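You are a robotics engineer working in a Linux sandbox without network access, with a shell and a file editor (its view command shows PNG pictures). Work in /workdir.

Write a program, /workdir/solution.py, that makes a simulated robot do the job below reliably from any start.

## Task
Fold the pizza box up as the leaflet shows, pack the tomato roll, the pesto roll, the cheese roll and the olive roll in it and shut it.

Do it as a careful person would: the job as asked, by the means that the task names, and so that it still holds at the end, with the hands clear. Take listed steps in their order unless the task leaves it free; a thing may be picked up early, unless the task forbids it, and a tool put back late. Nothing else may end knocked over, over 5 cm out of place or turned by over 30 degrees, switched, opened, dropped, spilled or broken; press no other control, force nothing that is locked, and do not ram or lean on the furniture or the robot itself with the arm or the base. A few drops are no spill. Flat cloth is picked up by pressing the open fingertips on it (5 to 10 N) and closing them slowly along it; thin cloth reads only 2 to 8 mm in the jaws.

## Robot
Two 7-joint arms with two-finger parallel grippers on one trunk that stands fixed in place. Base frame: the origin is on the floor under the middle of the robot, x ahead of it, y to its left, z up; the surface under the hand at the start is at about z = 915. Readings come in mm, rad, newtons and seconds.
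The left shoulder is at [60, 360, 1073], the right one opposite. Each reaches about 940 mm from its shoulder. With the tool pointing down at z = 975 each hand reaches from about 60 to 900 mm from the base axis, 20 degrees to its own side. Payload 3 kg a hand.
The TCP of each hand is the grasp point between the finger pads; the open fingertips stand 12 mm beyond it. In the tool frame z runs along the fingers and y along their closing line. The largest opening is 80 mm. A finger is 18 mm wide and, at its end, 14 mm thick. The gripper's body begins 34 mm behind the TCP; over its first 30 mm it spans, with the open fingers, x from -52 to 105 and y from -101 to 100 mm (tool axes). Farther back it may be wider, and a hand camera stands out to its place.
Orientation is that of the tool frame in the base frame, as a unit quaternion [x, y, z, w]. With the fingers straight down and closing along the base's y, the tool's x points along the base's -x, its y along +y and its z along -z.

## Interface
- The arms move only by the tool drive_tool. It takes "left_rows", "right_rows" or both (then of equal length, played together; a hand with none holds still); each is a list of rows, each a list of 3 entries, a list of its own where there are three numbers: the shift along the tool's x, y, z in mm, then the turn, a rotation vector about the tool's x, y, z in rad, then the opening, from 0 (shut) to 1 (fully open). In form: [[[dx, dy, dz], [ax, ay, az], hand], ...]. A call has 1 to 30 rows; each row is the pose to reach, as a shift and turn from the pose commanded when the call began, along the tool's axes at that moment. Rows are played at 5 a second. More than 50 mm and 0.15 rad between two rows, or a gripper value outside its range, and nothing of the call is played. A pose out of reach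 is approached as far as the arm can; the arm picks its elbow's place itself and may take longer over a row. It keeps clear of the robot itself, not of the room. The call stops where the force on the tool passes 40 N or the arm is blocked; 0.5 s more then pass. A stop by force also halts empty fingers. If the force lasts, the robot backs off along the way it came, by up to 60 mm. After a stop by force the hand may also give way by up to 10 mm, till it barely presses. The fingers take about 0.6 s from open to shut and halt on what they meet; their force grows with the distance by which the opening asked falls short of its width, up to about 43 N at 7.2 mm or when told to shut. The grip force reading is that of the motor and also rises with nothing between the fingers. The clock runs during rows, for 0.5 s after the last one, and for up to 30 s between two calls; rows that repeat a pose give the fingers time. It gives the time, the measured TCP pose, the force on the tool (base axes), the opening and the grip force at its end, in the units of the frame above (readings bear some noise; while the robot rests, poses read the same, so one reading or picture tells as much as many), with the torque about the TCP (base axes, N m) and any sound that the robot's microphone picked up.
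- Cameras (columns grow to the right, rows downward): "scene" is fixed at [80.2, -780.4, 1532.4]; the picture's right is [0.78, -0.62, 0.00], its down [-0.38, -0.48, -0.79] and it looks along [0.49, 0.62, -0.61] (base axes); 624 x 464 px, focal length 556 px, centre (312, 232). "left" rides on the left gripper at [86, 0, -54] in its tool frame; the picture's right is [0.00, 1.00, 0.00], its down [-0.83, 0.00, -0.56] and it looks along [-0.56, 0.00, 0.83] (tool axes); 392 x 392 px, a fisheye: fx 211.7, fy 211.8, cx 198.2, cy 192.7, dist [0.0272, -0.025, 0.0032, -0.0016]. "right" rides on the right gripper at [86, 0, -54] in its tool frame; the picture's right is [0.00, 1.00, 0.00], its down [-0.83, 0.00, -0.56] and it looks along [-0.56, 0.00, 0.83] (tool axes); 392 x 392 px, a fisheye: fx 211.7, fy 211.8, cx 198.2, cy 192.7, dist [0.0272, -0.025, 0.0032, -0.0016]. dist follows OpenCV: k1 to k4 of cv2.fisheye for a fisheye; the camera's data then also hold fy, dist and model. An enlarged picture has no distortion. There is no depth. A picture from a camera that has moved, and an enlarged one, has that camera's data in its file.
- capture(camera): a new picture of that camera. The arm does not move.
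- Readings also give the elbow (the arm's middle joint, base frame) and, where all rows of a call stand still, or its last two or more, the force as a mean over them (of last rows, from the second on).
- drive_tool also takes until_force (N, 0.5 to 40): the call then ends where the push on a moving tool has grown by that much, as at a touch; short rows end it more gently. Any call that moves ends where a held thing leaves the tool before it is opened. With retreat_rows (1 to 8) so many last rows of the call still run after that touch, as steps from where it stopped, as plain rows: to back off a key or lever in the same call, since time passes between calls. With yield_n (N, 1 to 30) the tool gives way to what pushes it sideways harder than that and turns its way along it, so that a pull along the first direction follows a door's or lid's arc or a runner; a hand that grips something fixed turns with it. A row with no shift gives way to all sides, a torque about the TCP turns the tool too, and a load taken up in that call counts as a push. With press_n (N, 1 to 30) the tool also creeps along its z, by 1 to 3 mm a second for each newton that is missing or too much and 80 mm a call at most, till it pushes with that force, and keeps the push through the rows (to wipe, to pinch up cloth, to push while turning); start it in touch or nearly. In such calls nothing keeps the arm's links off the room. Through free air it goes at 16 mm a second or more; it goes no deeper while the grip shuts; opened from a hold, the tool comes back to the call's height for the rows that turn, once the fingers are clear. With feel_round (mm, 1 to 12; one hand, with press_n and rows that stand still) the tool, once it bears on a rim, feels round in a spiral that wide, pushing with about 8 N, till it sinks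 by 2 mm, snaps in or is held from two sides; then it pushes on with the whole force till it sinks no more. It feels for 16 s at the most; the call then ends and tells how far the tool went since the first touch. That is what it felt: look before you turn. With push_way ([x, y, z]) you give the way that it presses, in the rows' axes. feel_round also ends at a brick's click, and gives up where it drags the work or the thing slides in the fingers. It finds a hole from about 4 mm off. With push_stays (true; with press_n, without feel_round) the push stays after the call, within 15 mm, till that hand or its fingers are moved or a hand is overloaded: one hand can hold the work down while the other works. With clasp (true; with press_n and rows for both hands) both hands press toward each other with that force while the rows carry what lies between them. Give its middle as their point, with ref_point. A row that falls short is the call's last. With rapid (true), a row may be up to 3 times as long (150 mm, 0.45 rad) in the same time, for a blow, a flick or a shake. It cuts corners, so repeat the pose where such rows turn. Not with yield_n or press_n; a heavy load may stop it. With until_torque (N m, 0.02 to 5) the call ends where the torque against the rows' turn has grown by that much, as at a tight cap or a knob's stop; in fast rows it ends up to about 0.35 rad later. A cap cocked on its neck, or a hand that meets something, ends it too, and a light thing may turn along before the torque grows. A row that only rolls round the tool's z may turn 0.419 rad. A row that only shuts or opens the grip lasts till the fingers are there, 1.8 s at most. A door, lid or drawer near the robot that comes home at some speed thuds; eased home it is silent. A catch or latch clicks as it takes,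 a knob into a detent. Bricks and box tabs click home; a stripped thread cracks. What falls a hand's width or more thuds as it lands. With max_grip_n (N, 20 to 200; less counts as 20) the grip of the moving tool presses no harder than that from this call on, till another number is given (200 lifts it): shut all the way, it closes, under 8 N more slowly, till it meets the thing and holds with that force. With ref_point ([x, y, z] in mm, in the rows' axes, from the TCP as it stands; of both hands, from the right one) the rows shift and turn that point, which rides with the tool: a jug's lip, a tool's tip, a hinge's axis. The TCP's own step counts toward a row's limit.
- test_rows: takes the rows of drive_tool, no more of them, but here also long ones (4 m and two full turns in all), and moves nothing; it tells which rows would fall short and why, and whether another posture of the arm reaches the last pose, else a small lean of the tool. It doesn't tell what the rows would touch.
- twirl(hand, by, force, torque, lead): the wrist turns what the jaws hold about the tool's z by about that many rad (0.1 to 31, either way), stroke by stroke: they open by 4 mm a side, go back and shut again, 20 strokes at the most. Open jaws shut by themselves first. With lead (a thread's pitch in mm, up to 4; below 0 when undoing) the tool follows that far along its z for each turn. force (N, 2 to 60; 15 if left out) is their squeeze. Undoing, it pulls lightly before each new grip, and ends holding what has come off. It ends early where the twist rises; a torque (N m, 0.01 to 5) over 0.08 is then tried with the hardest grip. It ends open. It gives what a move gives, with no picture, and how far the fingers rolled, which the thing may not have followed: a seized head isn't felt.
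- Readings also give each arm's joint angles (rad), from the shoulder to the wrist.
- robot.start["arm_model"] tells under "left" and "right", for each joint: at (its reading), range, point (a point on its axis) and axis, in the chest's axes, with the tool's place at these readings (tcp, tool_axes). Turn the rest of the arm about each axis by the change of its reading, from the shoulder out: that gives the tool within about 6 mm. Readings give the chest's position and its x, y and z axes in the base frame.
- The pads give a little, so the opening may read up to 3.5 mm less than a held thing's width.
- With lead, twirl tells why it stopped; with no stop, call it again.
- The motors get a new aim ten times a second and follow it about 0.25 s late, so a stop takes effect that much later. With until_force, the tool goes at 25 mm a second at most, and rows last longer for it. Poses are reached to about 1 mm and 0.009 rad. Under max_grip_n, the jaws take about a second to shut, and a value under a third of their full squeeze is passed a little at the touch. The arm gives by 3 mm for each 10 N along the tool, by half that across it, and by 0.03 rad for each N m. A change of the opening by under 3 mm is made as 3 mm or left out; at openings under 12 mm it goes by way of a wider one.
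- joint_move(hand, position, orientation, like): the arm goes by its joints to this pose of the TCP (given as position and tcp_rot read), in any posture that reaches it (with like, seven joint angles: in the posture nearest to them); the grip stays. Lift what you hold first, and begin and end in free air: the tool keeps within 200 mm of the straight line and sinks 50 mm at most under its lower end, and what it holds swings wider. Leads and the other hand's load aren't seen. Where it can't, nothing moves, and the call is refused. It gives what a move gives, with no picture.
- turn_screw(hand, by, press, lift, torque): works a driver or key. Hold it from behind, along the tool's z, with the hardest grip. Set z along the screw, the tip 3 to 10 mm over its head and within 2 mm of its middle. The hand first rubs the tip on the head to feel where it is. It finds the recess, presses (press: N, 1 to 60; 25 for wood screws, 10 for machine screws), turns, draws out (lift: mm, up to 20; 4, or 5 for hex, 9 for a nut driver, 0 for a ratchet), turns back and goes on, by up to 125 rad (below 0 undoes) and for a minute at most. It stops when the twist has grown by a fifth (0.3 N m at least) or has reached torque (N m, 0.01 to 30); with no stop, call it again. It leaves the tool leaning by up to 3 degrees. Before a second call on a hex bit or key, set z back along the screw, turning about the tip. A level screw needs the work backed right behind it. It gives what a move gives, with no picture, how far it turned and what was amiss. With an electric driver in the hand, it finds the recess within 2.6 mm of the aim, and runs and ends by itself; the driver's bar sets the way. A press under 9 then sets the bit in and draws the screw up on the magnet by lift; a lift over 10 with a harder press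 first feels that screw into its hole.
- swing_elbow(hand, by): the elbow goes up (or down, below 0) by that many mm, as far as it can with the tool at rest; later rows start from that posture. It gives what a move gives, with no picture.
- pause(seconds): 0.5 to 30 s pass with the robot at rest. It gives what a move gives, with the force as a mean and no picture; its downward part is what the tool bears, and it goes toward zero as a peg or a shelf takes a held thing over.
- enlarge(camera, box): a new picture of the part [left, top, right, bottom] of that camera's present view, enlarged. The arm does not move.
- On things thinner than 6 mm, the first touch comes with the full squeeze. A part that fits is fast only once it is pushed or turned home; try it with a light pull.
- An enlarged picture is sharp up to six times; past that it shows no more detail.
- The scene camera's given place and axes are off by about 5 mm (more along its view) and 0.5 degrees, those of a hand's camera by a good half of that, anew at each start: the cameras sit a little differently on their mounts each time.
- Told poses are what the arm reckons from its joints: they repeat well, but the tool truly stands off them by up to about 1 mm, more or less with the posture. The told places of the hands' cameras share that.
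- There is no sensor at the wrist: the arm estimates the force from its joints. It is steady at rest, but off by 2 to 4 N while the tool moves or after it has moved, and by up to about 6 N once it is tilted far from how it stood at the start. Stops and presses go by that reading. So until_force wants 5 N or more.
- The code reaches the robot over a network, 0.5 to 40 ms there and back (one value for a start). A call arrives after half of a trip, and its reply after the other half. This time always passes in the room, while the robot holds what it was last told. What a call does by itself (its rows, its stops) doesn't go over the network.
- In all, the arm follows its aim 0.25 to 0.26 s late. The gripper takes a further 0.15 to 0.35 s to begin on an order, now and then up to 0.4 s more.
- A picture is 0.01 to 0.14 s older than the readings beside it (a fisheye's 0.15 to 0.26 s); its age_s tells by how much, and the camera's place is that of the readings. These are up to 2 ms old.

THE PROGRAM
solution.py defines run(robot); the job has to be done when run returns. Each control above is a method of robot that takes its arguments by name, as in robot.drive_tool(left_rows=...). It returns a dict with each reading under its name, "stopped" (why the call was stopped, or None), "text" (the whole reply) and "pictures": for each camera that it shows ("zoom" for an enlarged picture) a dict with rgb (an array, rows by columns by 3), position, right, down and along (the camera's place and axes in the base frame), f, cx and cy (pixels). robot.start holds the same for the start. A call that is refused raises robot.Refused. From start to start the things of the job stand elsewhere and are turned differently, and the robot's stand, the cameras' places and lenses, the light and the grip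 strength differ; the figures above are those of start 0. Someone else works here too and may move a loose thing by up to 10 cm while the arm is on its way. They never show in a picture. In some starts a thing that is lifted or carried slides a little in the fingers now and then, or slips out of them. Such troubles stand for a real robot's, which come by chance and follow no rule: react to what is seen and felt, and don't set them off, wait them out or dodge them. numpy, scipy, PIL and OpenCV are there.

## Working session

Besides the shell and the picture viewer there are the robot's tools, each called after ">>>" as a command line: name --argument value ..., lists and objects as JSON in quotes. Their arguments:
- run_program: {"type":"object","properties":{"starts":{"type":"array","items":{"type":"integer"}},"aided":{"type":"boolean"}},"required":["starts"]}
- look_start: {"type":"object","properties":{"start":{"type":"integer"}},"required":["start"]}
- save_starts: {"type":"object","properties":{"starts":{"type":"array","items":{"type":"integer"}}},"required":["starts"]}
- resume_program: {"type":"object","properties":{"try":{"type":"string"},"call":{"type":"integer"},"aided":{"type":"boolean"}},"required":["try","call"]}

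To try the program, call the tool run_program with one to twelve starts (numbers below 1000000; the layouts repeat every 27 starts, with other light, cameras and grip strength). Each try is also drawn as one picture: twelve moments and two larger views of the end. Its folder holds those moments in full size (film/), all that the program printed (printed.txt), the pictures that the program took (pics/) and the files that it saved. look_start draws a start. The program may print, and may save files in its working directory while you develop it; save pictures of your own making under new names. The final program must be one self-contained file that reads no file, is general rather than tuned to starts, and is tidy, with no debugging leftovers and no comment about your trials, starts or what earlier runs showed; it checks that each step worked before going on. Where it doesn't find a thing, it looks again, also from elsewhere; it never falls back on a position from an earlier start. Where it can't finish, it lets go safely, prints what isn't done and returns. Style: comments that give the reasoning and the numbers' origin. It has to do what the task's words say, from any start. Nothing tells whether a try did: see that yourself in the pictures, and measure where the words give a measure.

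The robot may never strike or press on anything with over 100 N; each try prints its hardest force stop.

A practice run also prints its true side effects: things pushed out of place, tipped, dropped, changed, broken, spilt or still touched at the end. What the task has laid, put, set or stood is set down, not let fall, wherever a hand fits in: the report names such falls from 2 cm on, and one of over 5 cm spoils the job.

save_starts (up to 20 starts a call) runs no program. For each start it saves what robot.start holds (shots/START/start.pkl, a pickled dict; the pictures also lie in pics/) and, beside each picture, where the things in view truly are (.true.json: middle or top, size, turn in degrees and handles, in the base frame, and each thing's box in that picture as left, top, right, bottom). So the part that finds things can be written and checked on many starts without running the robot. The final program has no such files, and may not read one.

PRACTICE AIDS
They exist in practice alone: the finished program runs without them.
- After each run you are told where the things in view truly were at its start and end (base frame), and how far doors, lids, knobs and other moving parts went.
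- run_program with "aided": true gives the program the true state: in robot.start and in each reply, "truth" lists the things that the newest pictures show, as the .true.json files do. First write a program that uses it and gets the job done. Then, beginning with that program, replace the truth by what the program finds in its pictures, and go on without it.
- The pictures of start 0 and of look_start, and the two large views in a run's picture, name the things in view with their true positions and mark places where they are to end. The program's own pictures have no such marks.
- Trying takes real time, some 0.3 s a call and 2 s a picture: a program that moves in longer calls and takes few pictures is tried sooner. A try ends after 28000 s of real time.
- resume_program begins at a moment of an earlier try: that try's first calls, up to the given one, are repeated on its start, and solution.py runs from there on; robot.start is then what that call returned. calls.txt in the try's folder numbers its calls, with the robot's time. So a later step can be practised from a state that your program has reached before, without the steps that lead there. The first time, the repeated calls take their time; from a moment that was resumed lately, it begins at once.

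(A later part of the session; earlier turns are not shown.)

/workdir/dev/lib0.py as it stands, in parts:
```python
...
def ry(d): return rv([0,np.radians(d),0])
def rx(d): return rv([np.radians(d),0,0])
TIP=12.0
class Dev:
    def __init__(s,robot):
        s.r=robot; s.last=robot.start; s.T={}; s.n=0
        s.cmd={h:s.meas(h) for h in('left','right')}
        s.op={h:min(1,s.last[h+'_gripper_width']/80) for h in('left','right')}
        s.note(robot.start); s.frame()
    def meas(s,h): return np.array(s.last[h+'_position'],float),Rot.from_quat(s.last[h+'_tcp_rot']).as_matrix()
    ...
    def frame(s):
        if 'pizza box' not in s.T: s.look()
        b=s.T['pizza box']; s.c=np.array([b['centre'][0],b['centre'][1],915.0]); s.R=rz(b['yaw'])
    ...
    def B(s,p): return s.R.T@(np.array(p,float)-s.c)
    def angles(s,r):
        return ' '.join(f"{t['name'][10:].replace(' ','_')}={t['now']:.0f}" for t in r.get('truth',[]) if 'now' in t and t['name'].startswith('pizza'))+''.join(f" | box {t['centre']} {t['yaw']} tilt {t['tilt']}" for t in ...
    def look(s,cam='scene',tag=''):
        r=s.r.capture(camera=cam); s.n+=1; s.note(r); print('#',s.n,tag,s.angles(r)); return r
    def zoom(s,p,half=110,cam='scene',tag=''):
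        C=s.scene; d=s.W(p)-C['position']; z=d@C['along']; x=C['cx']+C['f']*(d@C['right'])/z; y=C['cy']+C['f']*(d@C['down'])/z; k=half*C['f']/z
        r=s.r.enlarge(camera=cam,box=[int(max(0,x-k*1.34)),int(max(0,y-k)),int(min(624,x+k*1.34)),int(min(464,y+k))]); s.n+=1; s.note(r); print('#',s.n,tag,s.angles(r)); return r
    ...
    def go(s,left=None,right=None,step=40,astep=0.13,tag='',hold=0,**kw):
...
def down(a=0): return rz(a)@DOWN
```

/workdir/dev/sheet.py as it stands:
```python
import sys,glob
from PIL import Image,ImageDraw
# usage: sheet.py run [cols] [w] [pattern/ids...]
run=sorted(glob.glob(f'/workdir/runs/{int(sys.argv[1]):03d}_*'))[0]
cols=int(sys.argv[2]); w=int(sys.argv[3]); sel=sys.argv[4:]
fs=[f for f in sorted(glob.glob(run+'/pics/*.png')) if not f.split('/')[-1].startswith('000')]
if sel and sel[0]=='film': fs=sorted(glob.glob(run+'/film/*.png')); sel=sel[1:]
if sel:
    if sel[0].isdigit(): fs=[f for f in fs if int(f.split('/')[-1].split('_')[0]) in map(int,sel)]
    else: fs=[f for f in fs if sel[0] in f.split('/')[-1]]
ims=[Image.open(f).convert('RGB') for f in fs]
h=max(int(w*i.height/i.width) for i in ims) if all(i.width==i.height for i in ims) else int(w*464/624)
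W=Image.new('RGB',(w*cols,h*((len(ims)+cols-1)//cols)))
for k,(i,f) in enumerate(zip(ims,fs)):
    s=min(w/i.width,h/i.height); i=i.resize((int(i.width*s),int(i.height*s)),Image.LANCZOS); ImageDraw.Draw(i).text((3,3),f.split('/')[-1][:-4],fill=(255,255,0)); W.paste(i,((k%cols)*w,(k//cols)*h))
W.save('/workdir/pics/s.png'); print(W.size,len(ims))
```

>>> run_program --starts '[0]' --aided true

```text
start 0: the program ran to its end; ended at 71 s after 27 calls; force stops 0; side effects: pizza box inner is still touched; picture: runs/004_start0/film.png
truly, at the start (base frame, mm): pizza box middle [628.0, -220.0, 916.0], turned 174.0 degrees; tomato roll middle [637.0, 67.0, 929.0], turned -88.0 degrees; pizza box inside top [627.0, -221.0, 918.0], turned 174.0 degrees; pesto roll middle [634.0, 151.0, 929.0], turned -18.0 degrees; cheese roll middle [553.0, 64.0, 929.0], turned 52.0 degrees; olive roll middle [550.0, 147.0, 929.0], turned 122.0 degrees; pizza box right back ear middle [505.0, -322.0, 916.0], turned to 0.0 degrees (shut 90.0, open 0.0); pizza box right side middle [518.0, -207.0, 916.0], turned to 0.0 degrees (shut 90.0, open 0.0); pizza box back wall middle [615.0, -335.0, 916.0], turned to -0.0 degrees (shut 90.0, open 0.0); pizza box right lid wing middle [502.0, -437.0, 916.0], turned to 0.0 degrees (shut 90.0, open 0.0); pizza box lid middle [603.0, -444.0, 916.0], turned to 0.0 degrees (shut 90.0, open 0.0); pizza box right front ear middle [531.0, -91.0, 916.0], turned to -0.0 degrees (shut 90.0, open 0.0); pizza box left back ear middle [725.0, -346.0, 916.0], turned to 0.0 degrees (shut 90.0, open 0.0); pizza box front wall middle [640.0, -104.0, 916.0], turned to -0.0 degrees (shut 90.0, open 0.0); pizza box left side middle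 [738.0, -232.0, 916.0], turned to 0.0 degrees (shut 90.0, open 0.0); kitchen scale tare button middle [726.0, 277.0, 934.0], slid to -0.0 (shut 0.0, open 2.0)
truly, at the end (base frame, mm): pizza box middle [629.0, -220.0, 917.0], turned 174.0 degrees; tomato roll middle [637.0, 67.0, 929.0], turned -88.0 degrees; pizza box inside top [629.0, -222.0, 918.0], turned 174.0 degrees; pesto roll middle [634.0, 151.0, 929.0], turned -18.0 degrees; cheese roll middle [553.0, 64.0, 929.0], turned 52.0 degrees; olive roll middle [550.0, 147.0, 929.0], turned 122.0 degrees; pizza box inner wall middle [646.0, -51.0, 916.0], turned to 0.0 degrees (shut 90.0, open 0.0); pizza box wall top middle [644.0, -78.0, 916.0], turned to -0.1 degrees (shut 90.0, open 0.0); pizza box right side middle [519.0, -209.0, 917.0], turned to 0.1 degrees (shut 90.0, open 0.0); pizza box front wall middle [641.0, -105.0, 916.0], turned to 0.0 degrees (shut 90.0, open 0.0); pizza box right back ear middle [507.0, -324.0, 917.0], turned to 0.0 degrees (shut 90.0, open 0.0); pizza box right front ear middle [531.0, -92.0, 917.0], turned to 0.0 degrees (shut 90.0, open 0.0); pizza box left front ear middle [751.0, -115.0, 917.0], turned to 0.0 degrees (shut 90.0, open 0.0); small baking tin middle [593.0, 107.0, 920.0], turned -88.0 degrees; pizza box back wall middle [617.0, -336.0, 917.0], turned to -0.0 degrees (shut 90.0, open 0.0); toaster browning dial middle [727.0, 110.0, 953.0], turned to 100.0 degrees (shut 0.0, open 250.0)
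truly, parts that move: pizza box right back ear turns from 90 (shut) to 0 (open) degrees: 0 at the start, 0 to 0 on the way, 0 at the end; pizza box right side turns from 90 (shut) to 0 (open) degrees: 0 at the start, 0 to 0.1 on the way, 0.1 at the end; pizza box back wall turns from 90 (shut) to 0 (open) degrees: -0 at the start, -0.1 to -0 on the way, -0 at the end; pizza box right lid wing turns from 90 (shut) to 0 (open) degrees: 0 at the start, 0 to 0 on the way, 0 at the end; pizza box lid turns from 90 (shut) to 0 (open) degrees: 0 at the start, 0 to 0 on the way, 0 at the end; pizza box right front ear turns from 90 (shut) to 0 (open) degrees: -0 at the start, -0 to -0 on the way, 0 at the end; pizza box left back ear turns from 90 (shut) to 0 (open) degrees: 0 at the start, 0 to 0 on the way, 0 at the end; pizza box front wall turns from 90 (shut) to 0 (open) degrees: -0 at the start, -0 to -0 on the way, 0 at the end
# 8  t 16.5 R tip [137.6  50.3  18.4] err [ 1.1  0.3 -0.4] F [0.1 0.7 0.2] w 0.0 g 33.3  
# 9  inner_wall=0 wall_top=-0 right_side=0 front_wall=-0 right_back_ear=0 right_front_ear=0 left_front_ear=0 back_wall=-0 | box [629.0, -220.0, 917.0] 174.0 tilt 0
# 10  t 20.3 R tip [120.7  50.1  29.4] err [ 0.6  0.1 -0.4] F [ 0.5 -0.   1. ] w 0.0 g 33.1  
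# 11  inner_wall=0 wall_top=-0 right_side=0 front_wall=-0 right_back_ear=0 right_front_ear=0 back_wall=-0 left_front_ear=0 | box [629.0, -220.0, 917.0] 174.0 tilt 0
# 12  t 23.0 R tip [150.8  50.2  29.6] err [0.1 0.  0.2] F [-1.4  1.2 -0.2] w 0.0 g 33.4  
# 13 released inner_wall=0 wall_top=-0 front_wall=0 right_side=0 right_back_ear=0 right_front_ear=0 left_front_ear=0 back_wall=-0 | box [629.0, -220.0, 917.0] 174.0 tilt 0
# 14  t 28.5 R tip [97.8 49.7 33. ] err [ 0.7 -0.3  0. ] F [ 0.5  0.6 -0.2] w 0.0 g 33.5  
# 15  inner_wall=0 wall_top=-0 right_side=0 front_wall=0 right_back_ear=0 right_front_ear=0 back_wall=-0 left_front_ear=0 | box [629.0, -220.0, 917.0] 174.0 tilt 0
# 16  t 31.5 R tip [132.9  49.7  33. ] err [ 0.  -0.1 -0. ] F [-1.4  0.9  0.6] w 0.0 g 33.4  
# 17 released inner_wall=0 wall_top=-0 right_side=0 front_wall=0 right_back_ear=0 right_front_ear=0 left_front_ear=0 back_wall=-0 | box [629.0, -220.0, 917.0] 174.0 tilt 0
# 18  t 35.6 R tip [80.7 49.7 32.9] err [ 0.9 -0.  -0.1] F [ 1.7  1.3 -0.1] w 0.0 g 33.3  
# 19  inner_wall=0 wall_top=-0 right_side=0 front_wall=0 right_back_ear=0 back_wall=-0 right_front_ear=0 left_front_ear=0 | box [629.0, -220.0, 917.0] 174.0 tilt 0
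# 20  t 39.8 R tip [133.3  49.7  33.6] err [ 0.4 -0.   0.6] F [-1.3  0.4 -0.6] w 0.0 g 33.1  
# 21 released inner_wall=0 wall_top=-0 right_side=0 front_wall=0 right_back_ear=0 right_front_ear=0 left_front_ear=0 back_wall=-0 | box [629.0, -220.0, 917.0] 174.0 tilt 0
# 22  t 44.9 R tip [66.7 49.8 32.9] err [ 0.9  0.  -0.1] F [0.7 1.6 0. ] w 0.0 g 33.5  
# 23  inner_wall=0 wall_top=-0 front_wall=0 right_side=0 right_back_ear=0 back_wall=-0 right_front_ear=0 left_front_ear=0 | box [629.0, -220.0, 917.0] 174.0 tilt 0
# 24  t 50.0 R tip [133.1  49.7  33.3] err [ 0.2 -0.   0.3] F [-1.3  0.9 -0.3] w 0.0 g 33.0  
# 25 released inner_wall=0 wall_top=-0 right_side=0 front_wall=0 right_back_ear=0 right_front_ear=0 left_front_ear=0 back_wall=-0 | box [629.0, -220.0, 917.0] 174.0 tilt 0
# 26  inner_wall=0 wall_top=-0 right_side=0 front_wall=0 right_back_ear=0 right_front_ear=0 left_front_ear=0 back_wall=-0 | box [629.0, -220.0, 917.0] 174.0 tilt 0
```

```bash
cd /workdir; cat runs/004*/printed.txt | cut -c1-260; python3 dev/sheet.py 4 4 400 zoom
```

```text
# 1 over t 3.0 L tip [   5.5 -114.5  218.3] err [ 15.9 -64.2  18.4] F [-1.4 -1.4  1.1] w 0.0 g 32.8 R tip [150.   50.  150.1] err [ 0.  -0.   0.1] F [0.2 0.6 1. ] w 0.0 g 33.5  ['left hand out of reach, approached as far as the arm can: row 11 (row 11: the arm
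# 2  t 4.7 L tip [  -1.  -121.4   34.1] err [  9.4 -71.2  19.2] F [-0.9 -0.3  0.8] w 0.0 g 33.4 R tip [150.1  49.7  11.7] err [ 0.  -0.3 -0.3] F [-0.1  0.3  0.5] w 0.0 g 33.1  
# 3  t 7.0 L tip [  -0.7 -120.9   15.7] err [  9.7 -70.6  17.8] F [-2.9 -0.9  1.6] w 0.0 g 32.9  
# 4  t 9.5 L tip [  15.2 -185.6    5. ] err [0. 0. 0.] F [ 0.5 -6.5 19.7] w 0.0 g 33.5  
# 5  t 10.7 R tip [150.4  50.    1.7] err [ 0.4 -0.   0.5] F [-0.8  1.2  0.2] w 0.0 g 33.9  
# 6  t 12.8 R tip [142.7  50.    1.5] err [ 0.7 -0.   0.3] F [ 2.3  0.9 -0.1] w 0.0 g 33.2  
# 7  inner_wall=0 wall_top=-0 right_side=-0 right_back_ear=0 front_wall=-0 right_front_ear=0 left_front_ear=0 back_wall=-0 | box [629.0, -220.0, 917.0] 174.0 tilt 0
# 8  t 16.5 R tip [137.6  50.3  18.4] err [ 1.1  0.3 -0.4] F [0.1 0.7 0.2] w 0.0 g 33.3  
# 9  inner_wall=0 wall_top=-0 right_side=0 front_wall=-0 right_back_ear=0 right_front_ear=0 left_front_ear=0 back_wall=-0 | box [629.0, -220.0, 917.0] 174.0 tilt 0
# 10  t 20.3 R tip [120.7  50.1  29.4] err [ 0.6  0.1 -0.4] F [ 0.5 -0.   1. ] w 0.0 g 33.1  
# 11  inner_wall=0 wall_top=-0 right_side=0 front_wall=-0 right_back_ear=0 right_front_ear=0 back_wall=-0 left_front_ear=0 | box [629.0, -220.0, 917.0] 174.0 tilt 0
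# 12  t 23.0 R tip [150.8  50.2  29.6] err [0.1 0.  0.2] F [-1.4  1.2 -0.2] w 0.0 g 33.4  
# 13 released inner_wall=0 wall_top=-0 front_wall=0 right_side=0 right_back_ear=0 right_front_ear=0 left_front_ear=0 back_wall=-0 | box [629.0, -220.0, 917.0] 174.0 tilt 0
# 14  t 28.5 R tip [97.8 49.7 33. ] err [ 0.7 -0.3  0. ] F [ 0.5  0.6 -0.2] w 0.0 g 33.5  
# 15  inner_wall=0 wall_top=-0 right_side=0 front_wall=0 right_back_ear=0 right_front_ear=0 back_wall=-0 left_front_ear=0 | box [629.0, -220.0, 917.0] 174.0 tilt 0
# 16  t 31.5 R tip [132.9  49.7  33. ] err [ 0.  -0.1 -0. ] F [-1.4  0.9  0.6] w 0.0 g 33.4  
# 17 released inner_wall=0 wall_top=-0 right_side=0 front_wall=0 right_back_ear=0 right_front_ear=0 left_front_ear=0 back_wall=-0 | box [629.0, -220.0, 917.0] 174.0 tilt 0
# 18  t 35.6 R tip [80.7 49.7 32.9] err [ 0.9 -0.  -0.1] F [ 1.7  1.3 -0.1] w 0.0 g 33.3  
# 19  inner_wall=0 wall_top=-0 right_side=0 front_wall=0 right_back_ear=0 back_wall=-0 right_front_ear=0 left_front_ear=0 | box [629.0, -220.0, 917.0] 174.0 tilt 0
# 20  t 39.8 R tip [133.3  49.7  33.6] err [ 0.4 -0.   0.6] F [-1.3  0.4 -0.6] w 0.0 g 33.1  
# 21 released inner_wall=0 wall_top=-0 right_side=0 front_wall=0 right_back_ear=0 right_front_ear=0 left_front_ear=0 back_wall=-0 | box [629.0, -220.0, 917.0] 174.0 tilt 0
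# 22  t 44.9 R tip [66.7 49.8 32.9] err [ 0.9  0.  -0.1] F [0.7 1.6 0. ] w 0.0 g 33.5  
# 23  inner_wall=0 wall_top=-0 front_wall=0 right_side=0 right_back_ear=0 back_wall=-0 right_front_ear=0 left_front_ear=0 | box [629.0, -220.0, 917.0] 174.0 tilt 0
# 24  t 50.0 R tip [133.1  49.7  33.3] err [ 0.2 -0.   0.3] F [-1.3  0.9 -0.3] w 0.0 g 33.0  
# 25 released inner_wall=0 wall_top=-0 right_side=0 front_wall=0 right_back_ear=0 right_front_ear=0 left_front_ear=0 back_wall=-0 | box [629.0, -220.0, 917.0] 174.0 tilt 0
# 26  inner_wall=0 wall_top=-0 right_side=0 front_wall=0 right_back_ear=0 right_front_ear=0 left_front_ear=0 back_wall=-0 | box [629.0, -220.0, 917.0] 174.0 tilt 0
(1600, 891) 10
```

View /workdir/pics/s.png

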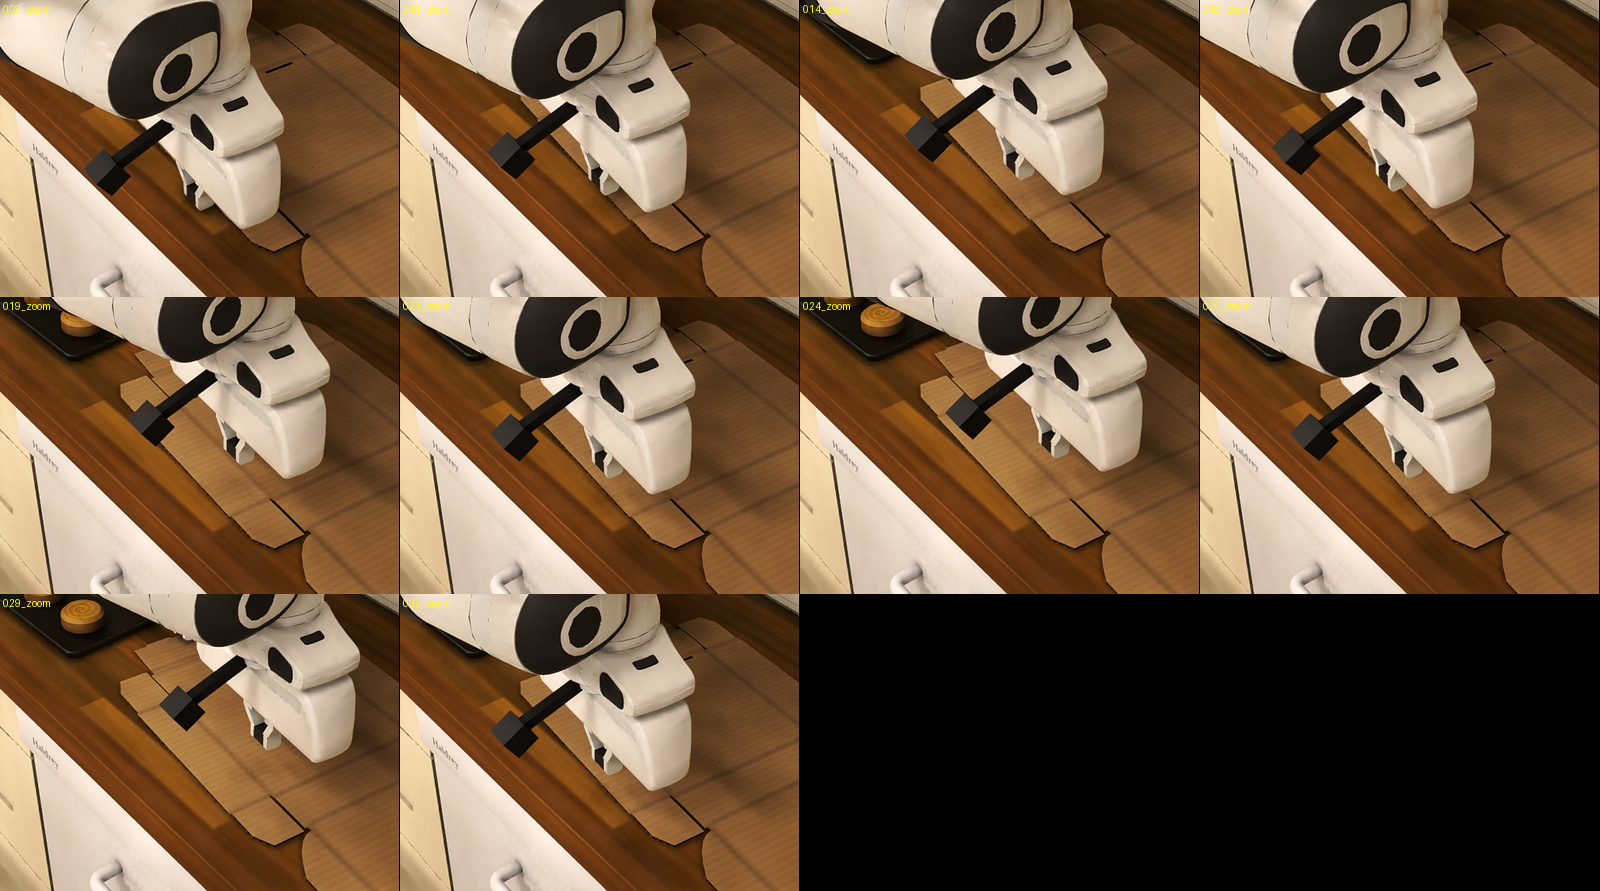

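```bash
cd /workdir; head -1 runs/004*/printed.txt
```

```text
# 1 over t 3.0 L tip [   5.5 -114.5  218.3] err [ 15.9 -64.2  18.4] F [-1.4 -1.4  1.1] w 0.0 g 32.8 R tip [150.   50.  150.1] err [ 0.  -0.   0.1] F [0.2 0.6 1. ] w 0.0 g 33.5  ['left hand out of reach, approached as far as the arm can: row 11 (row 11: the arm is stretched; short by 30.0 mm and 0.017 rad)']
```

```bash
cd /workdir; python3 - <<'EOF'
s=open('dev/lib0.py').read()
s=s.replace("TIP=12.0","""TIP=12.0
_f=open('log.txt','w')
def print(*a):
    _f.write(' '.join(str(x) for x in a)+'\\n'); _f.flush()
""")
s=s.replace("""if 'now' in t and t['name'].startswith('pizza'))""","""if 'now' in t and t['name'].startswith('pizza') and abs(t['now'])>.5)""")
s=s.replace("[10:].replace(' ','_')","[10:].replace('right','R').replace('left','L').replace(' ','_')")
open('dev/lib0.py','w').write(s)
EOF
cat > dev/e3.py <<'EOF'
def run(robot):
    d=Dev(robot); d.scene=robot.start['pictures']['scene']
    def P(rA,phi,w,sink,s=1,v=0,t=13):
        f=np.radians(phi); e=np.array([np.cos(f),np.sin(f)]); n=np.array([-np.sin(f),np.cos(f)])
        A=np.array([rA,3.0]); 
        if phi<0: A=A+[t,0]; c=A+e*w/2
        else: c=A+e*(w/2+t)
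        return ([s*(86.5+c[0]),v,c[1]-sink],ry(-s*phi)@down(90),w/80)
    rA=-9.5-13
    d.go(right=[P(rA,-2,62,-100)],tag='over')
    d.go(right=[P(rA,-2,62,-6)])
    d.go(right=[P(rA,-2,62,5)],step=2)
    d.go(right=[P(rA+3.5,-2,55,5)],step=2,hold=3,tag='close')
    d.zoom([100,0,20],80)
    rA+=3.5
    for phi,w in((8,55),(16,55),(16,52),(24,52),(32,52),(32,49)):
        d.go(right=[P(rA,phi,w,5)],astep=0.03,hold=2,tag=f'{phi} {w}')
        d.zoom([100,0,20],80)
    d.go(right=[P(rA,32,60,5)],astep=0.03,hold=4,tag=f'open')
    d.go(right=[P(rA,32,80,-40)],hold=4,tag=f'up')
    d.zoom([100,0,20],80)
EOF
cat dev/lib0.py dev/e3.py > solution.py
```

```text
(no output)
```

>>> run_program --starts '[0]' --aided true

```text
start 0: the program ran to its end; ended at 21 s after 20 calls; force stops 0; side effects: none; picture: runs/005_start0/film.png
truly, at the start (base frame, mm): pizza box middle [628.0, -220.0, 916.0], turned 174.0 degrees; tomato roll middle [637.0, 67.0, 929.0], turned -88.0 degrees; pizza box inside top [627.0, -221.0, 918.0], turned 174.0 degrees; pesto roll middle [634.0, 151.0, 929.0], turned -18.0 degrees; cheese roll middle [553.0, 64.0, 929.0], turned 52.0 degrees; olive roll middle [550.0, 147.0, 929.0], turned 122.0 degrees; pizza box right back ear middle [505.0, -322.0, 916.0], turned to 0.0 degrees (shut 90.0, open 0.0); pizza box right side middle [518.0, -207.0, 916.0], turned to 0.0 degrees (shut 90.0, open 0.0); pizza box back wall middle [615.0, -335.0, 916.0], turned to -0.0 degrees (shut 90.0, open 0.0); pizza box right lid wing middle [502.0, -437.0, 916.0], turned to 0.0 degrees (shut 90.0, open 0.0); pizza box lid middle [603.0, -444.0, 916.0], turned to 0.0 degrees (shut 90.0, open 0.0); pizza box right front ear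 middle [531.0, -91.0, 916.0], turned to -0.0 degrees (shut 90.0, open 0.0); pizza box left back ear middle [725.0, -346.0, 916.0], turned to 0.0 degrees (shut 90.0, open 0.0); pizza box front wall middle [640.0, -104.0, 916.0], turned to -0.0 degrees (shut 90.0, open 0.0); pizza box left side middle [738.0, -232.0, 916.0], turned to 0.0 degrees (shut 90.0, open 0.0); kitchen scale tare button middle [726.0, 277.0, 934.0], slid to -0.0 (shut 0.0, open 2.0)
truly, at the end (base frame, mm): pizza box middle [628.0, -219.0, 916.0], turned 174.0 degrees; tomato roll middle [637.0, 67.0, 929.0], turned -88.0 degrees; pizza box inside top [627.0, -221.0, 918.0], turned 174.0 degrees; pesto roll middle [634.0, 151.0, 929.0], turned -18.0 degrees; cheese roll middle [553.0, 64.0, 929.0], turned 52.0 degrees; olive roll middle [550.0, 147.0, 929.0], turned 122.0 degrees; pizza box right side middle [518.0, -207.0, 917.0], turned to 1.2 degrees (shut 90.0, open 0.0); pizza box right back ear middle [505.0, -322.0, 917.0], turned to 0.2 degrees (shut 90.0, open 0.0); pizza box right front ear middle [530.0, -90.0, 917.0], turned to 0.0 degrees (shut 90.0, open 0.0); pizza box back wall middle [615.0, -334.0, 916.0], turned to 0.0 degrees (shut 90.0, open 0.0); pizza box front wall middle [640.0, -104.0, 917.0], turned to 0.0 degrees (shut 90.0, open 0.0); pizza box wall top middle [643.0, -77.0, 917.0], turned to -0.0 degrees (shut 90.0, open 0.0); pizza box inner wall middle [646.0, -50.0, 917.0], turned to -0.0 degrees (shut 90.0, open 0.0); pizza box left side middle [738.0, -231.0, 917.0], turned to 0.0 degrees (shut 90.0, open 0.0); dishwasher heat dry button middle [448.0, -317.0, 803.0], slid to -0.0 (shut 0.0, open 2.0); pizza box right lid wing middle [503.0, -436.0, 917.0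], turned to 0.0 degrees (shut 90.0, open 0.0)
truly, parts that move: pizza box right back ear turns from 90 (shut) to 0 (open) degrees: 0 at the start, 0 to 0.2 on the way, 0.2 at the end; pizza box right side turns from 90 (shut) to 0 (open) degrees: 0 at the start, 0 to 1.2 on the way, 1.2 at the end; pizza box back wall turns from 90 (shut) to 0 (open) degrees: -0 at the start, -0 to 0.1 on the way, 0 at the end; pizza box right lid wing turns from 90 (shut) to 0 (open) degrees: 0 at the start, 0 to 0 on the way, 0 at the end; pizza box lid turns from 90 (shut) to 0 (open) degrees: 0 at the start, 0 to 0 on the way, 0 at the end; pizza box right front ear turns from 90 (shut) to 0 (open) degrees: -0 at the start, -0 to -0 on the way, 0 at the end; pizza box left back ear turns from 90 (shut) to 0 (open) degrees: 0 at the start, 0 to 0 on the way, 0 at the end; pizza box front wall turns from 90 (shut) to 0 (open) degrees: -0 at the start, -0 to -0 on the way, 0 at the end
```

```bash
cd /workdir; cat runs/005*/log.txt | cut -c1-260; python3 dev/sheet.py 5 4 400 zoom
```

```text
# 1 over t 3.1 R tip [108.2   0.4 101.3] err [ 0.1  0.4 -0.6] F [-0.2  0.7  0.4] w 62.1 g 0.1  
# 2  t 4.3 R tip [108.7  -0.    7.8] err [ 0.7  0.  -0.1] F [-1.5  0.8  0.6] w 62.1 g 0.0  
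# 3  t 6.0 R tip [107.6   0.2   1.8] err [-0.3  0.2  4.9] F [ 3.9  2.7 12.1] w 61.8 g 0.0  
# 4 close t 7.6 R tip [107.1  -0.3   1.8] err [-0.8 -0.3  4.8] F [ 2.   1.4 12. ] w 55.0 g 1.0  
# 5   | box [628.0, -219.0, 916.0] 174.0 tilt 0
# 6 8 55 t 9.7 R tip [106.9  -0.1   7.3] err [-0.5 -0.1  3.7] F [0.3 3.  8.4] w 54.7 g 0.0  
# 7  R_side=1 | box [628.0, -219.0, 916.0] 174.0 tilt 0
# 8 16 55 t 11.6 R tip [105.7  -0.2  13.1] err [-0.5 -0.3  4. ] F [1.5 1.8 9.3] w 54.4 g 0.1  
# 9  R_side=1 | box [628.0, -219.0, 916.0] 174.0 tilt 0
# 10 16 52 t 12.8 R tip [105.   -0.4  12.8] err [ 0.1 -0.4  4.1] F [3.1 0.9 8.6] w 50.9 g 0.1  
# 11  R_side=1 | box [627.0, -219.0, 916.0] 174.0 tilt 0
# 12 24 52 t 14.7 R tip [102.9  -0.5  17.6] err [-0.1 -0.4  3.8] F [ 4.4  1.9 10.1] w 50.6 g 0.2  
# 13  R_side=1 | box [627.0, -219.0, 916.0] 174.0 tilt 0
# 14 32 52 t 16.7 R tip [100.1  -0.4  22.7] err [-0.4 -0.4  4.1] F [ 3.8  2.3 12.2] w 50.6 g 0.0  
# 15  R_side=1 | box [627.0, -219.0, 916.0] 174.0 tilt 0
# 16 32 49 t 17.8 R tip [99.9 -0.5 22.5] err [ 0.6 -0.5  4.7] F [ 5.5  4.1 13.8] w 50.2 g 0.2  
# 17  R_side=1 | box [627.0, -219.0, 916.0] 174.0 tilt 0
# 18 open t 19.3 R tip [102.5  -0.5  25. ] err [-1.3 -0.4  4.3] F [ 1.   1.  10.5] w 59.5 g 0.1  
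# 19 up t 21.1 R tip [113.3   0.1  71.2] err [0.9 0.1 0.1] F [0.9 2.2 0.4] w 79.4 g 0.0  
# 20  R_side=1 | box [628.0, -219.0, 916.0] 174.0 tilt 0
(1600, 594) 8
```

View /workdir/pics/s.png

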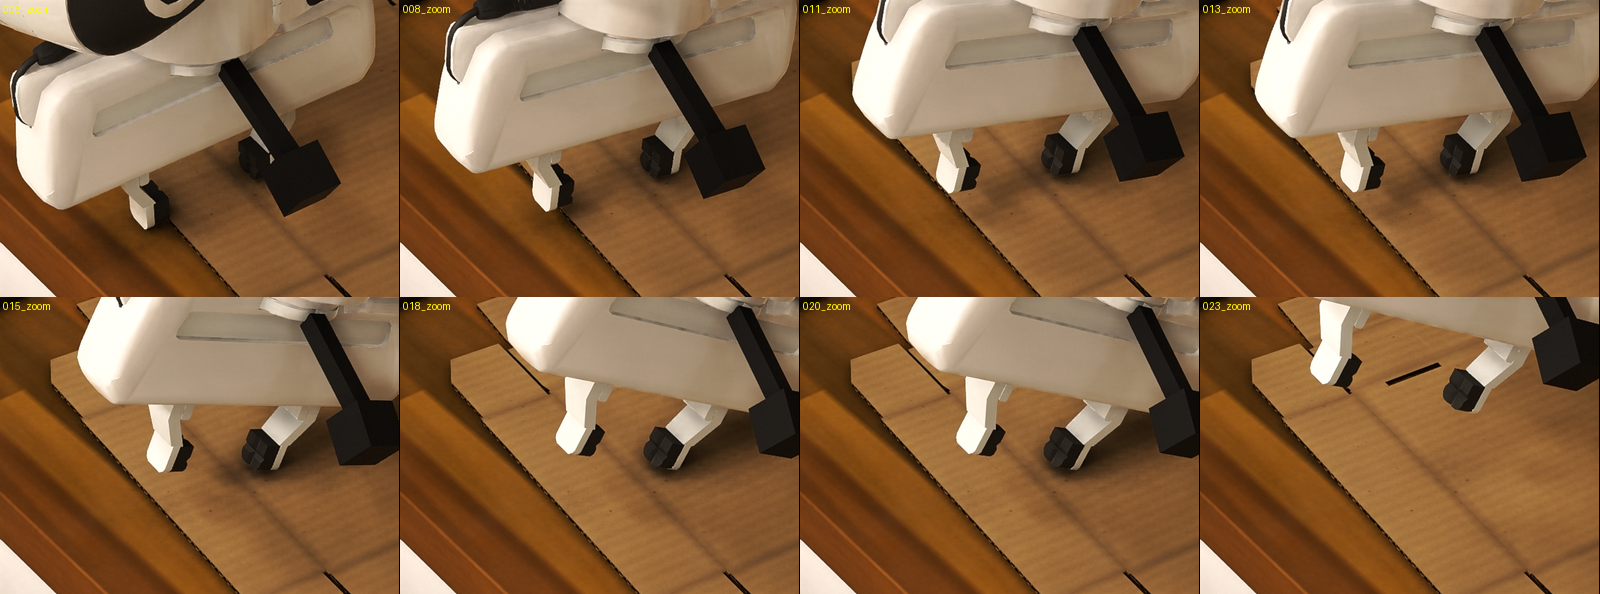

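```bash
cd /workdir; cat > dev/e4.py <<'EOF'
def run(robot):
    d=Dev(robot); C=d.scene=robot.start['pictures']['scene']
    al=C['along']; rt=C['right']; dn=C['down']
    # tool z along picture's down is awkward; put fingers pointing to the picture's right-down plane
    p=C['position']+420*al
    def shot(R,w,half,tag):
        tip=p+0*R[:,2]
        d.go(right=[(d.B(tip),d.R.T@R,w)],hold=3,tag=tag)
        print(d.meas('right'))
        d.zoom(d.B(tip-half*0.6*R[:,2]),half)
    z=dn; 
    R=np.c_[-al,np.cross(z,-al),z]
    R1=np.c_[rt,np.cross(z,rt),z]
    shot(R1,0.3,35,'y view')
    d.zoom(d.B(p-130*z),170)
    shot(R,0.3,35,'x view')
    d.zoom(d.B(p-130*z),170)
    r=robot.enlarge(camera='right',box=[140,220,260,340])
EOF
cat dev/lib0.py dev/e4.py > solution.py
```

```text
(no output)
```

>>> run_program --starts '[0]' --aided true

```text
start 0: the program ran to its end; ended at 9 s after 7 calls; force stops 0; side effects: none; picture: runs/006_start0/film.png
truly, at the start (base frame, mm): pizza box middle [628.0, -220.0, 916.0], turned 174.0 degrees; tomato roll middle [637.0, 67.0, 929.0], turned -88.0 degrees; pizza box inside top [627.0, -221.0, 918.0], turned 174.0 degrees; pesto roll middle [634.0, 151.0, 929.0], turned -18.0 degrees; cheese roll middle [553.0, 64.0, 929.0], turned 52.0 degrees; olive roll middle [550.0, 147.0, 929.0], turned 122.0 degrees; pizza box right back ear middle [505.0, -322.0, 916.0], turned to 0.0 degrees (shut 90.0, open 0.0); pizza box right side middle [518.0, -207.0, 916.0], turned to 0.0 degrees (shut 90.0, open 0.0); pizza box back wall middle [615.0, -335.0, 916.0], turned to -0.0 degrees (shut 90.0, open 0.0); pizza box right lid wing middle [502.0, -437.0, 916.0], turned to 0.0 degrees (shut 90.0,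 open 0.0); pizza box lid middle [603.0, -444.0, 916.0], turned to 0.0 degrees (shut 90.0, open 0.0); pizza box right front ear middle [531.0, -91.0, 916.0], turned to -0.0 degrees (shut 90.0, open 0.0); pizza box left back ear middle [725.0, -346.0, 916.0], turned to 0.0 degrees (shut 90.0, open 0.0); pizza box front wall middle [640.0, -104.0, 916.0], turned to -0.0 degrees (shut 90.0, open 0.0); pizza box left side middle [738.0, -232.0, 916.0], turned to 0.0 degrees (shut 90.0, open 0.0); kitchen scale tare button middle [726.0, 277.0, 934.0], slid to -0.0 (shut 0.0, open 2.0)
truly, at the end (base frame, mm): pizza box middle [628.0, -220.0, 916.0], turned 174.0 degrees; tomato roll middle [637.0, 67.0, 929.0], turned -88.0 degrees; pizza box inside top [627.0, -221.0, 918.0], turned 174.0 degrees; pesto roll middle [634.0, 151.0, 929.0], turned -18.0 degrees; cheese roll middle [553.0, 64.0, 929.0], turned 52.0 degrees; olive roll middle [550.0, 147.0, 929.0], turned 122.0 degrees; kitchen scale tare button middle [726.0, 277.0, 934.0], slid to -0.0 (shut 0.0, open 2.0); toaster lever middle [836.0, 140.0, 1041.0], slid to -0.0 (shut 0.0, open 76.0); toaster browning dial middle [727.0, 110.0, 953.0], turned to 100.0 degrees (shut 0.0, open 250.0); small baking tin middle [593.0, 107.0, 920.0], turned -88.0 degrees; cracker box flap middle [608.0, -660.0, 1125.0], turned to -0.0 degrees (shut 0.0, open 190.0); toaster middle [867.0, 140.0, 1010.0], turned -90.0 degrees; kitchen scale middle [810.0, 335.0, 924.0], turned -88.0 degrees; kettle lid middle [861.0, 579.0, 1130.0], turned to -0.0 degrees (shut 0.0, open 82.0); kettle switch middle [764.0, 527.0, 953.0], turned to 0.0 degrees (shut 0.0, open 14.0); pizza box right lid wing middle [502.0, -437.0, 916.0],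 turned to 0.0 degrees (shut 90.0, open 0.0)
truly, parts that move: pizza box right back ear turns from 90 (shut) to 0 (open) degrees: 0 at the start, 0 to 0 on the way, 0 at the end; pizza box right side turns from 90 (shut) to 0 (open) degrees: 0 at the start, 0 to 0 on the way, 0 at the end; pizza box back wall turns from 90 (shut) to 0 (open) degrees: -0 at the start, -0 to -0 on the way, -0 at the end; pizza box right lid wing turns from 90 (shut) to 0 (open) degrees: 0 at the start, 0 to 0 on the way, 0 at the end; pizza box lid turns from 90 (shut) to 0 (open) degrees: 0 at the start, 0 to 0 on the way, 0 at the end; pizza box right front ear turns from 90 (shut) to 0 (open) degrees: -0 at the start, -0 to -0 on the way, -0 at the end; pizza box left back ear turns from 90 (shut) to 0 (open) degrees: 0 at the start, 0 to 0 on the way, 0 at the end; pizza box front wall turns from 90 (shut) to 0 (open) degrees: -0 at the start, -0 to -0 on the way, -0 at the end
```

```bash
cd /workdir; cat runs/006*/log.txt | cut -c1-260; python3 dev/sheet.py 6 3 624 zoom; cat runs/006*/pics/*zoom.json
```

```text
# 1 y view t 5.2 R tip [307.9 332.5 362.3] err [ 0.1  0.  -0.2] F [-0.   1.2  1.6] w 23.7 g 0.2  
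(array([ 291.5, -512.8, 1286.8]), array([[ 0.8, -0.5, -0.4],
       [-0.6, -0.6, -0.5],
       [-0. ,  0.6, -0.8]]))
# 2   | box [628.0, -220.0, 916.0] 174.0 tilt 0
# 3   | box [628.0, -220.0, 916.0] 174.0 tilt 0
# 4 x view t 8.9 R tip [307.8 332.7 362.3] err [-0.   0.2 -0.2] F [-0.5  1.7  1.7] w 23.7 g 0.1  
(array([ 291.6, -513. , 1286.8]), array([[-0.5, -0.8, -0.4],
       [-0.6,  0.6, -0.5],
       [ 0.6,  0. , -0.8]]))
# 5   | box [628.0, -220.0, 916.0] 174.0 tilt 0
# 6   | box [628.0, -220.0, 916.0] 174.0 tilt 0
(1872, 928) 5
{"position": [80.2, -780.4, 1532.4], "right": [0.7847, -0.6199, 0.0], "down": [-0.3762, -0.4763, -0.7947], "along": [0.4926, 0.6236, -0.6069], "f": 2774.0, "cx": 314.5, "cy": 374.2, "age_s": 0.085}{"position": [80.2, -780.4, 1532.4], "right": [0.7847, -0.6199, 0.0], "down": [-0.3762, -0.4763, -0.7947], "along": [0.4926, 0.6236, -0.6069], "f": 575.4, "cx": 312.5, "cy": 240.1, "age_s": 0.105}{"position": [80.2, -780.4, 1532.4], "right": [0.7847, -0.6199, 0.0], "down": [-0.3762, -0.4763, -0.7947], "along": [0.4926, 0.6236, -0.6069], "f": 2774.0, "cx": 314.5, "cy": 374.2, "age_s": 0.053}{"position": [80.2, -780.4, 1532.4], "right": [0.7847, -0.6199, 0.0], "down": [-0.3762, -0.4763, -0.7947], "along": [0.4926, 0.6236, -0.6069], "f": 575.4, "cx": 312.5, "cy": 240.1, "age_s": 0.083}{"position": [270.1, -541.9, 1382.8], "right": [-0.7836, 0.6213, 0.0044], "down": [0.6202, 0.7826, -0.0544], "along": [-0.0372, -0.0399, -0.9985], "f": 539.8, "cx": 189.7, "cy": -70.3, "age_s": 0.223}
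```

View /workdir/pics/s.png

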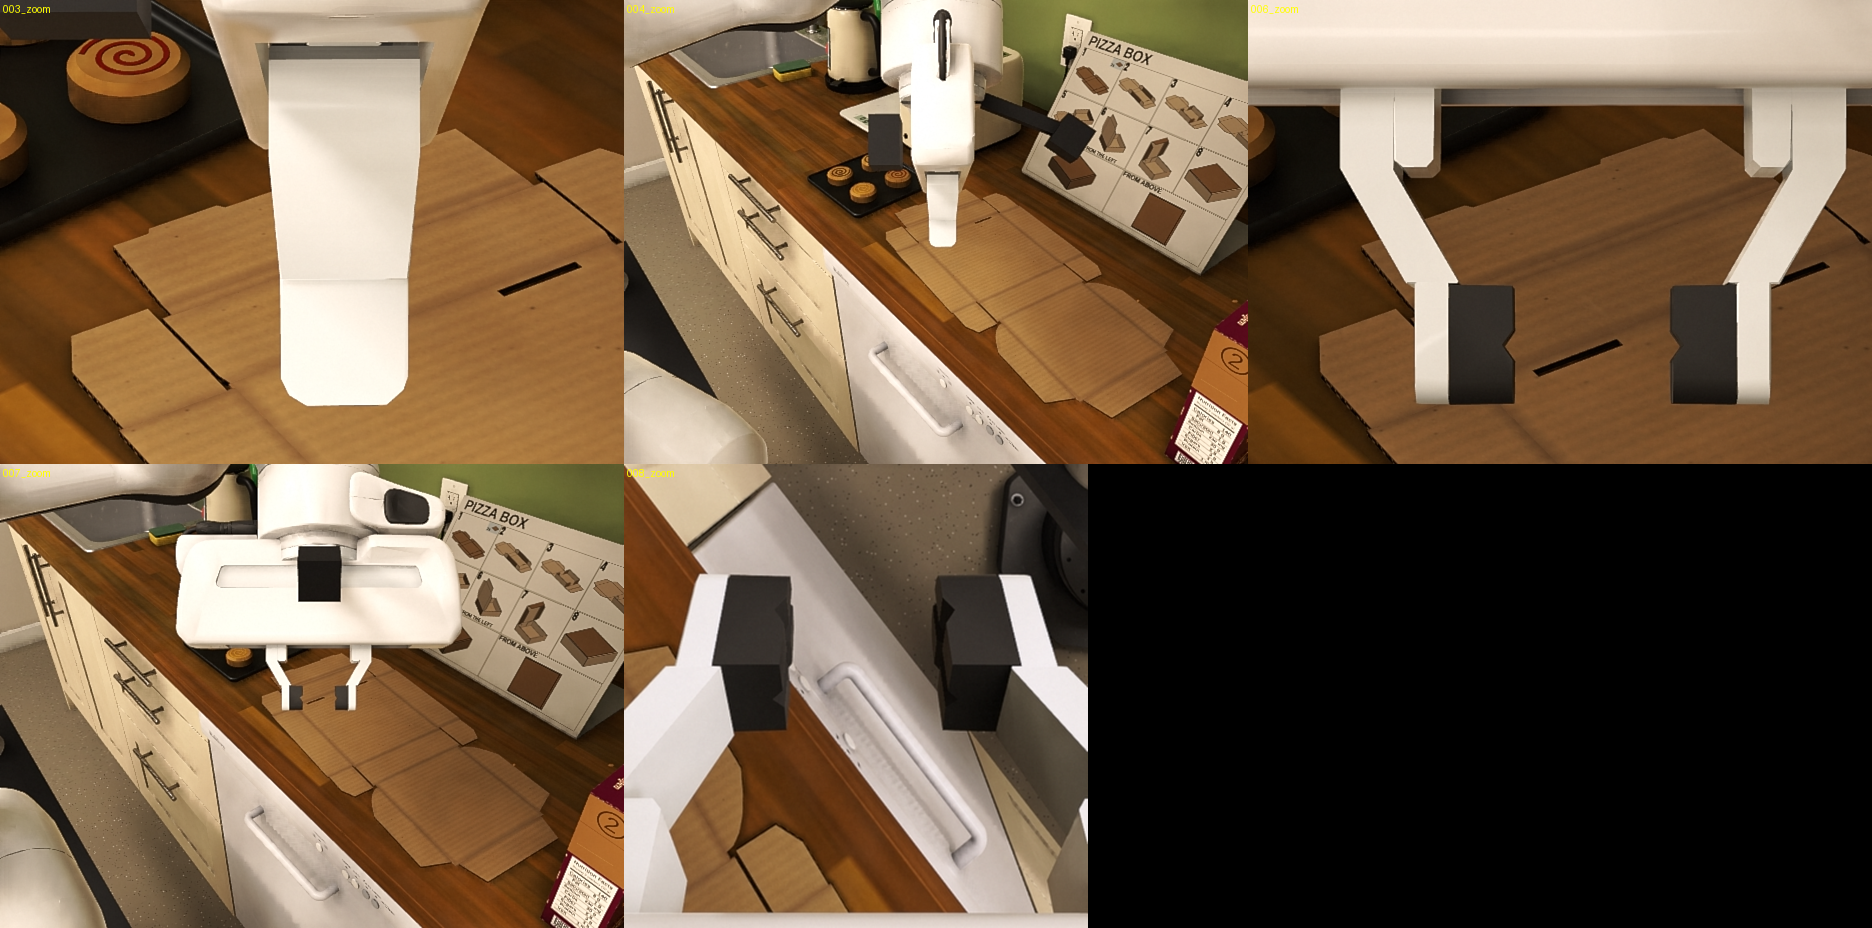

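```bash
cd /workdir
cat > dev/e5.py <<'EOF'
def run(robot):
    d=Dev(robot); d.scene=robot.start['pictures']['scene']
    D=down(90)
    d.go(right=[([0,0,100],D,0.05)],tag='over')
    d.go(right=[([0,0,6],D)])
    d.go(right=[([0,0,-3],D)],step=2)
    d.go(right=[([15,0,-3],D)],step=2,tag='drag')
    d.look()
    d.go(right=[([0,0,-3],D)],step=2,tag='drag')
    d.go(right=[([0,0,40],D)],step=10)
    d.look(); d.frame()
    def P(rA,phi,w,sink,s=1,v=0,t=15):
        f=np.radians(phi); e=np.array([np.cos(f),np.sin(f)]); n=np.array([-np.sin(f),np.cos(f)])
        A=np.array([rA,3.0]); 
        if phi<0: A=A+[t,0]; c=A+e*w/2
        else: c=A+e*(w/2+t)
        return ([s*(86.5+c[0]),v,c[1]-sink],ry(-s*phi)@down(90),w/80)
    rA=-25-15
    d.go(right=[P(rA,-1.5,78,-30)],tag='over')
    d.go(right=[P(rA,-1.5,78,-4)])
    d.go(right=[P(rA,-1.5,78,7)],step=2)
    for w in (74,70,66):
        d.go(right=[P(rA,-1.5,w,7)],step=2,hold=3,tag=f'close {w}')
        d.zoom([100,0,20],80)
    for phi,w in((5,66),(10,63),(16,60),(24,57),(32,54)):
        d.go(right=[P(rA,phi,w,7)],astep=0.03,hold=2,tag=f'{phi} {w}')
        d.zoom([100,0,20],80)
    d.go(right=[P(rA,32,70,5)],astep=0.03,hold=4,tag=f'open')
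    d.go(right=[P(rA,32,80,-40)],hold=4,tag=f'up')
    d.zoom([100,0,20],80)
EOF
cat dev/lib0.py dev/e5.py > solution.py
```

```text
(no output)
```

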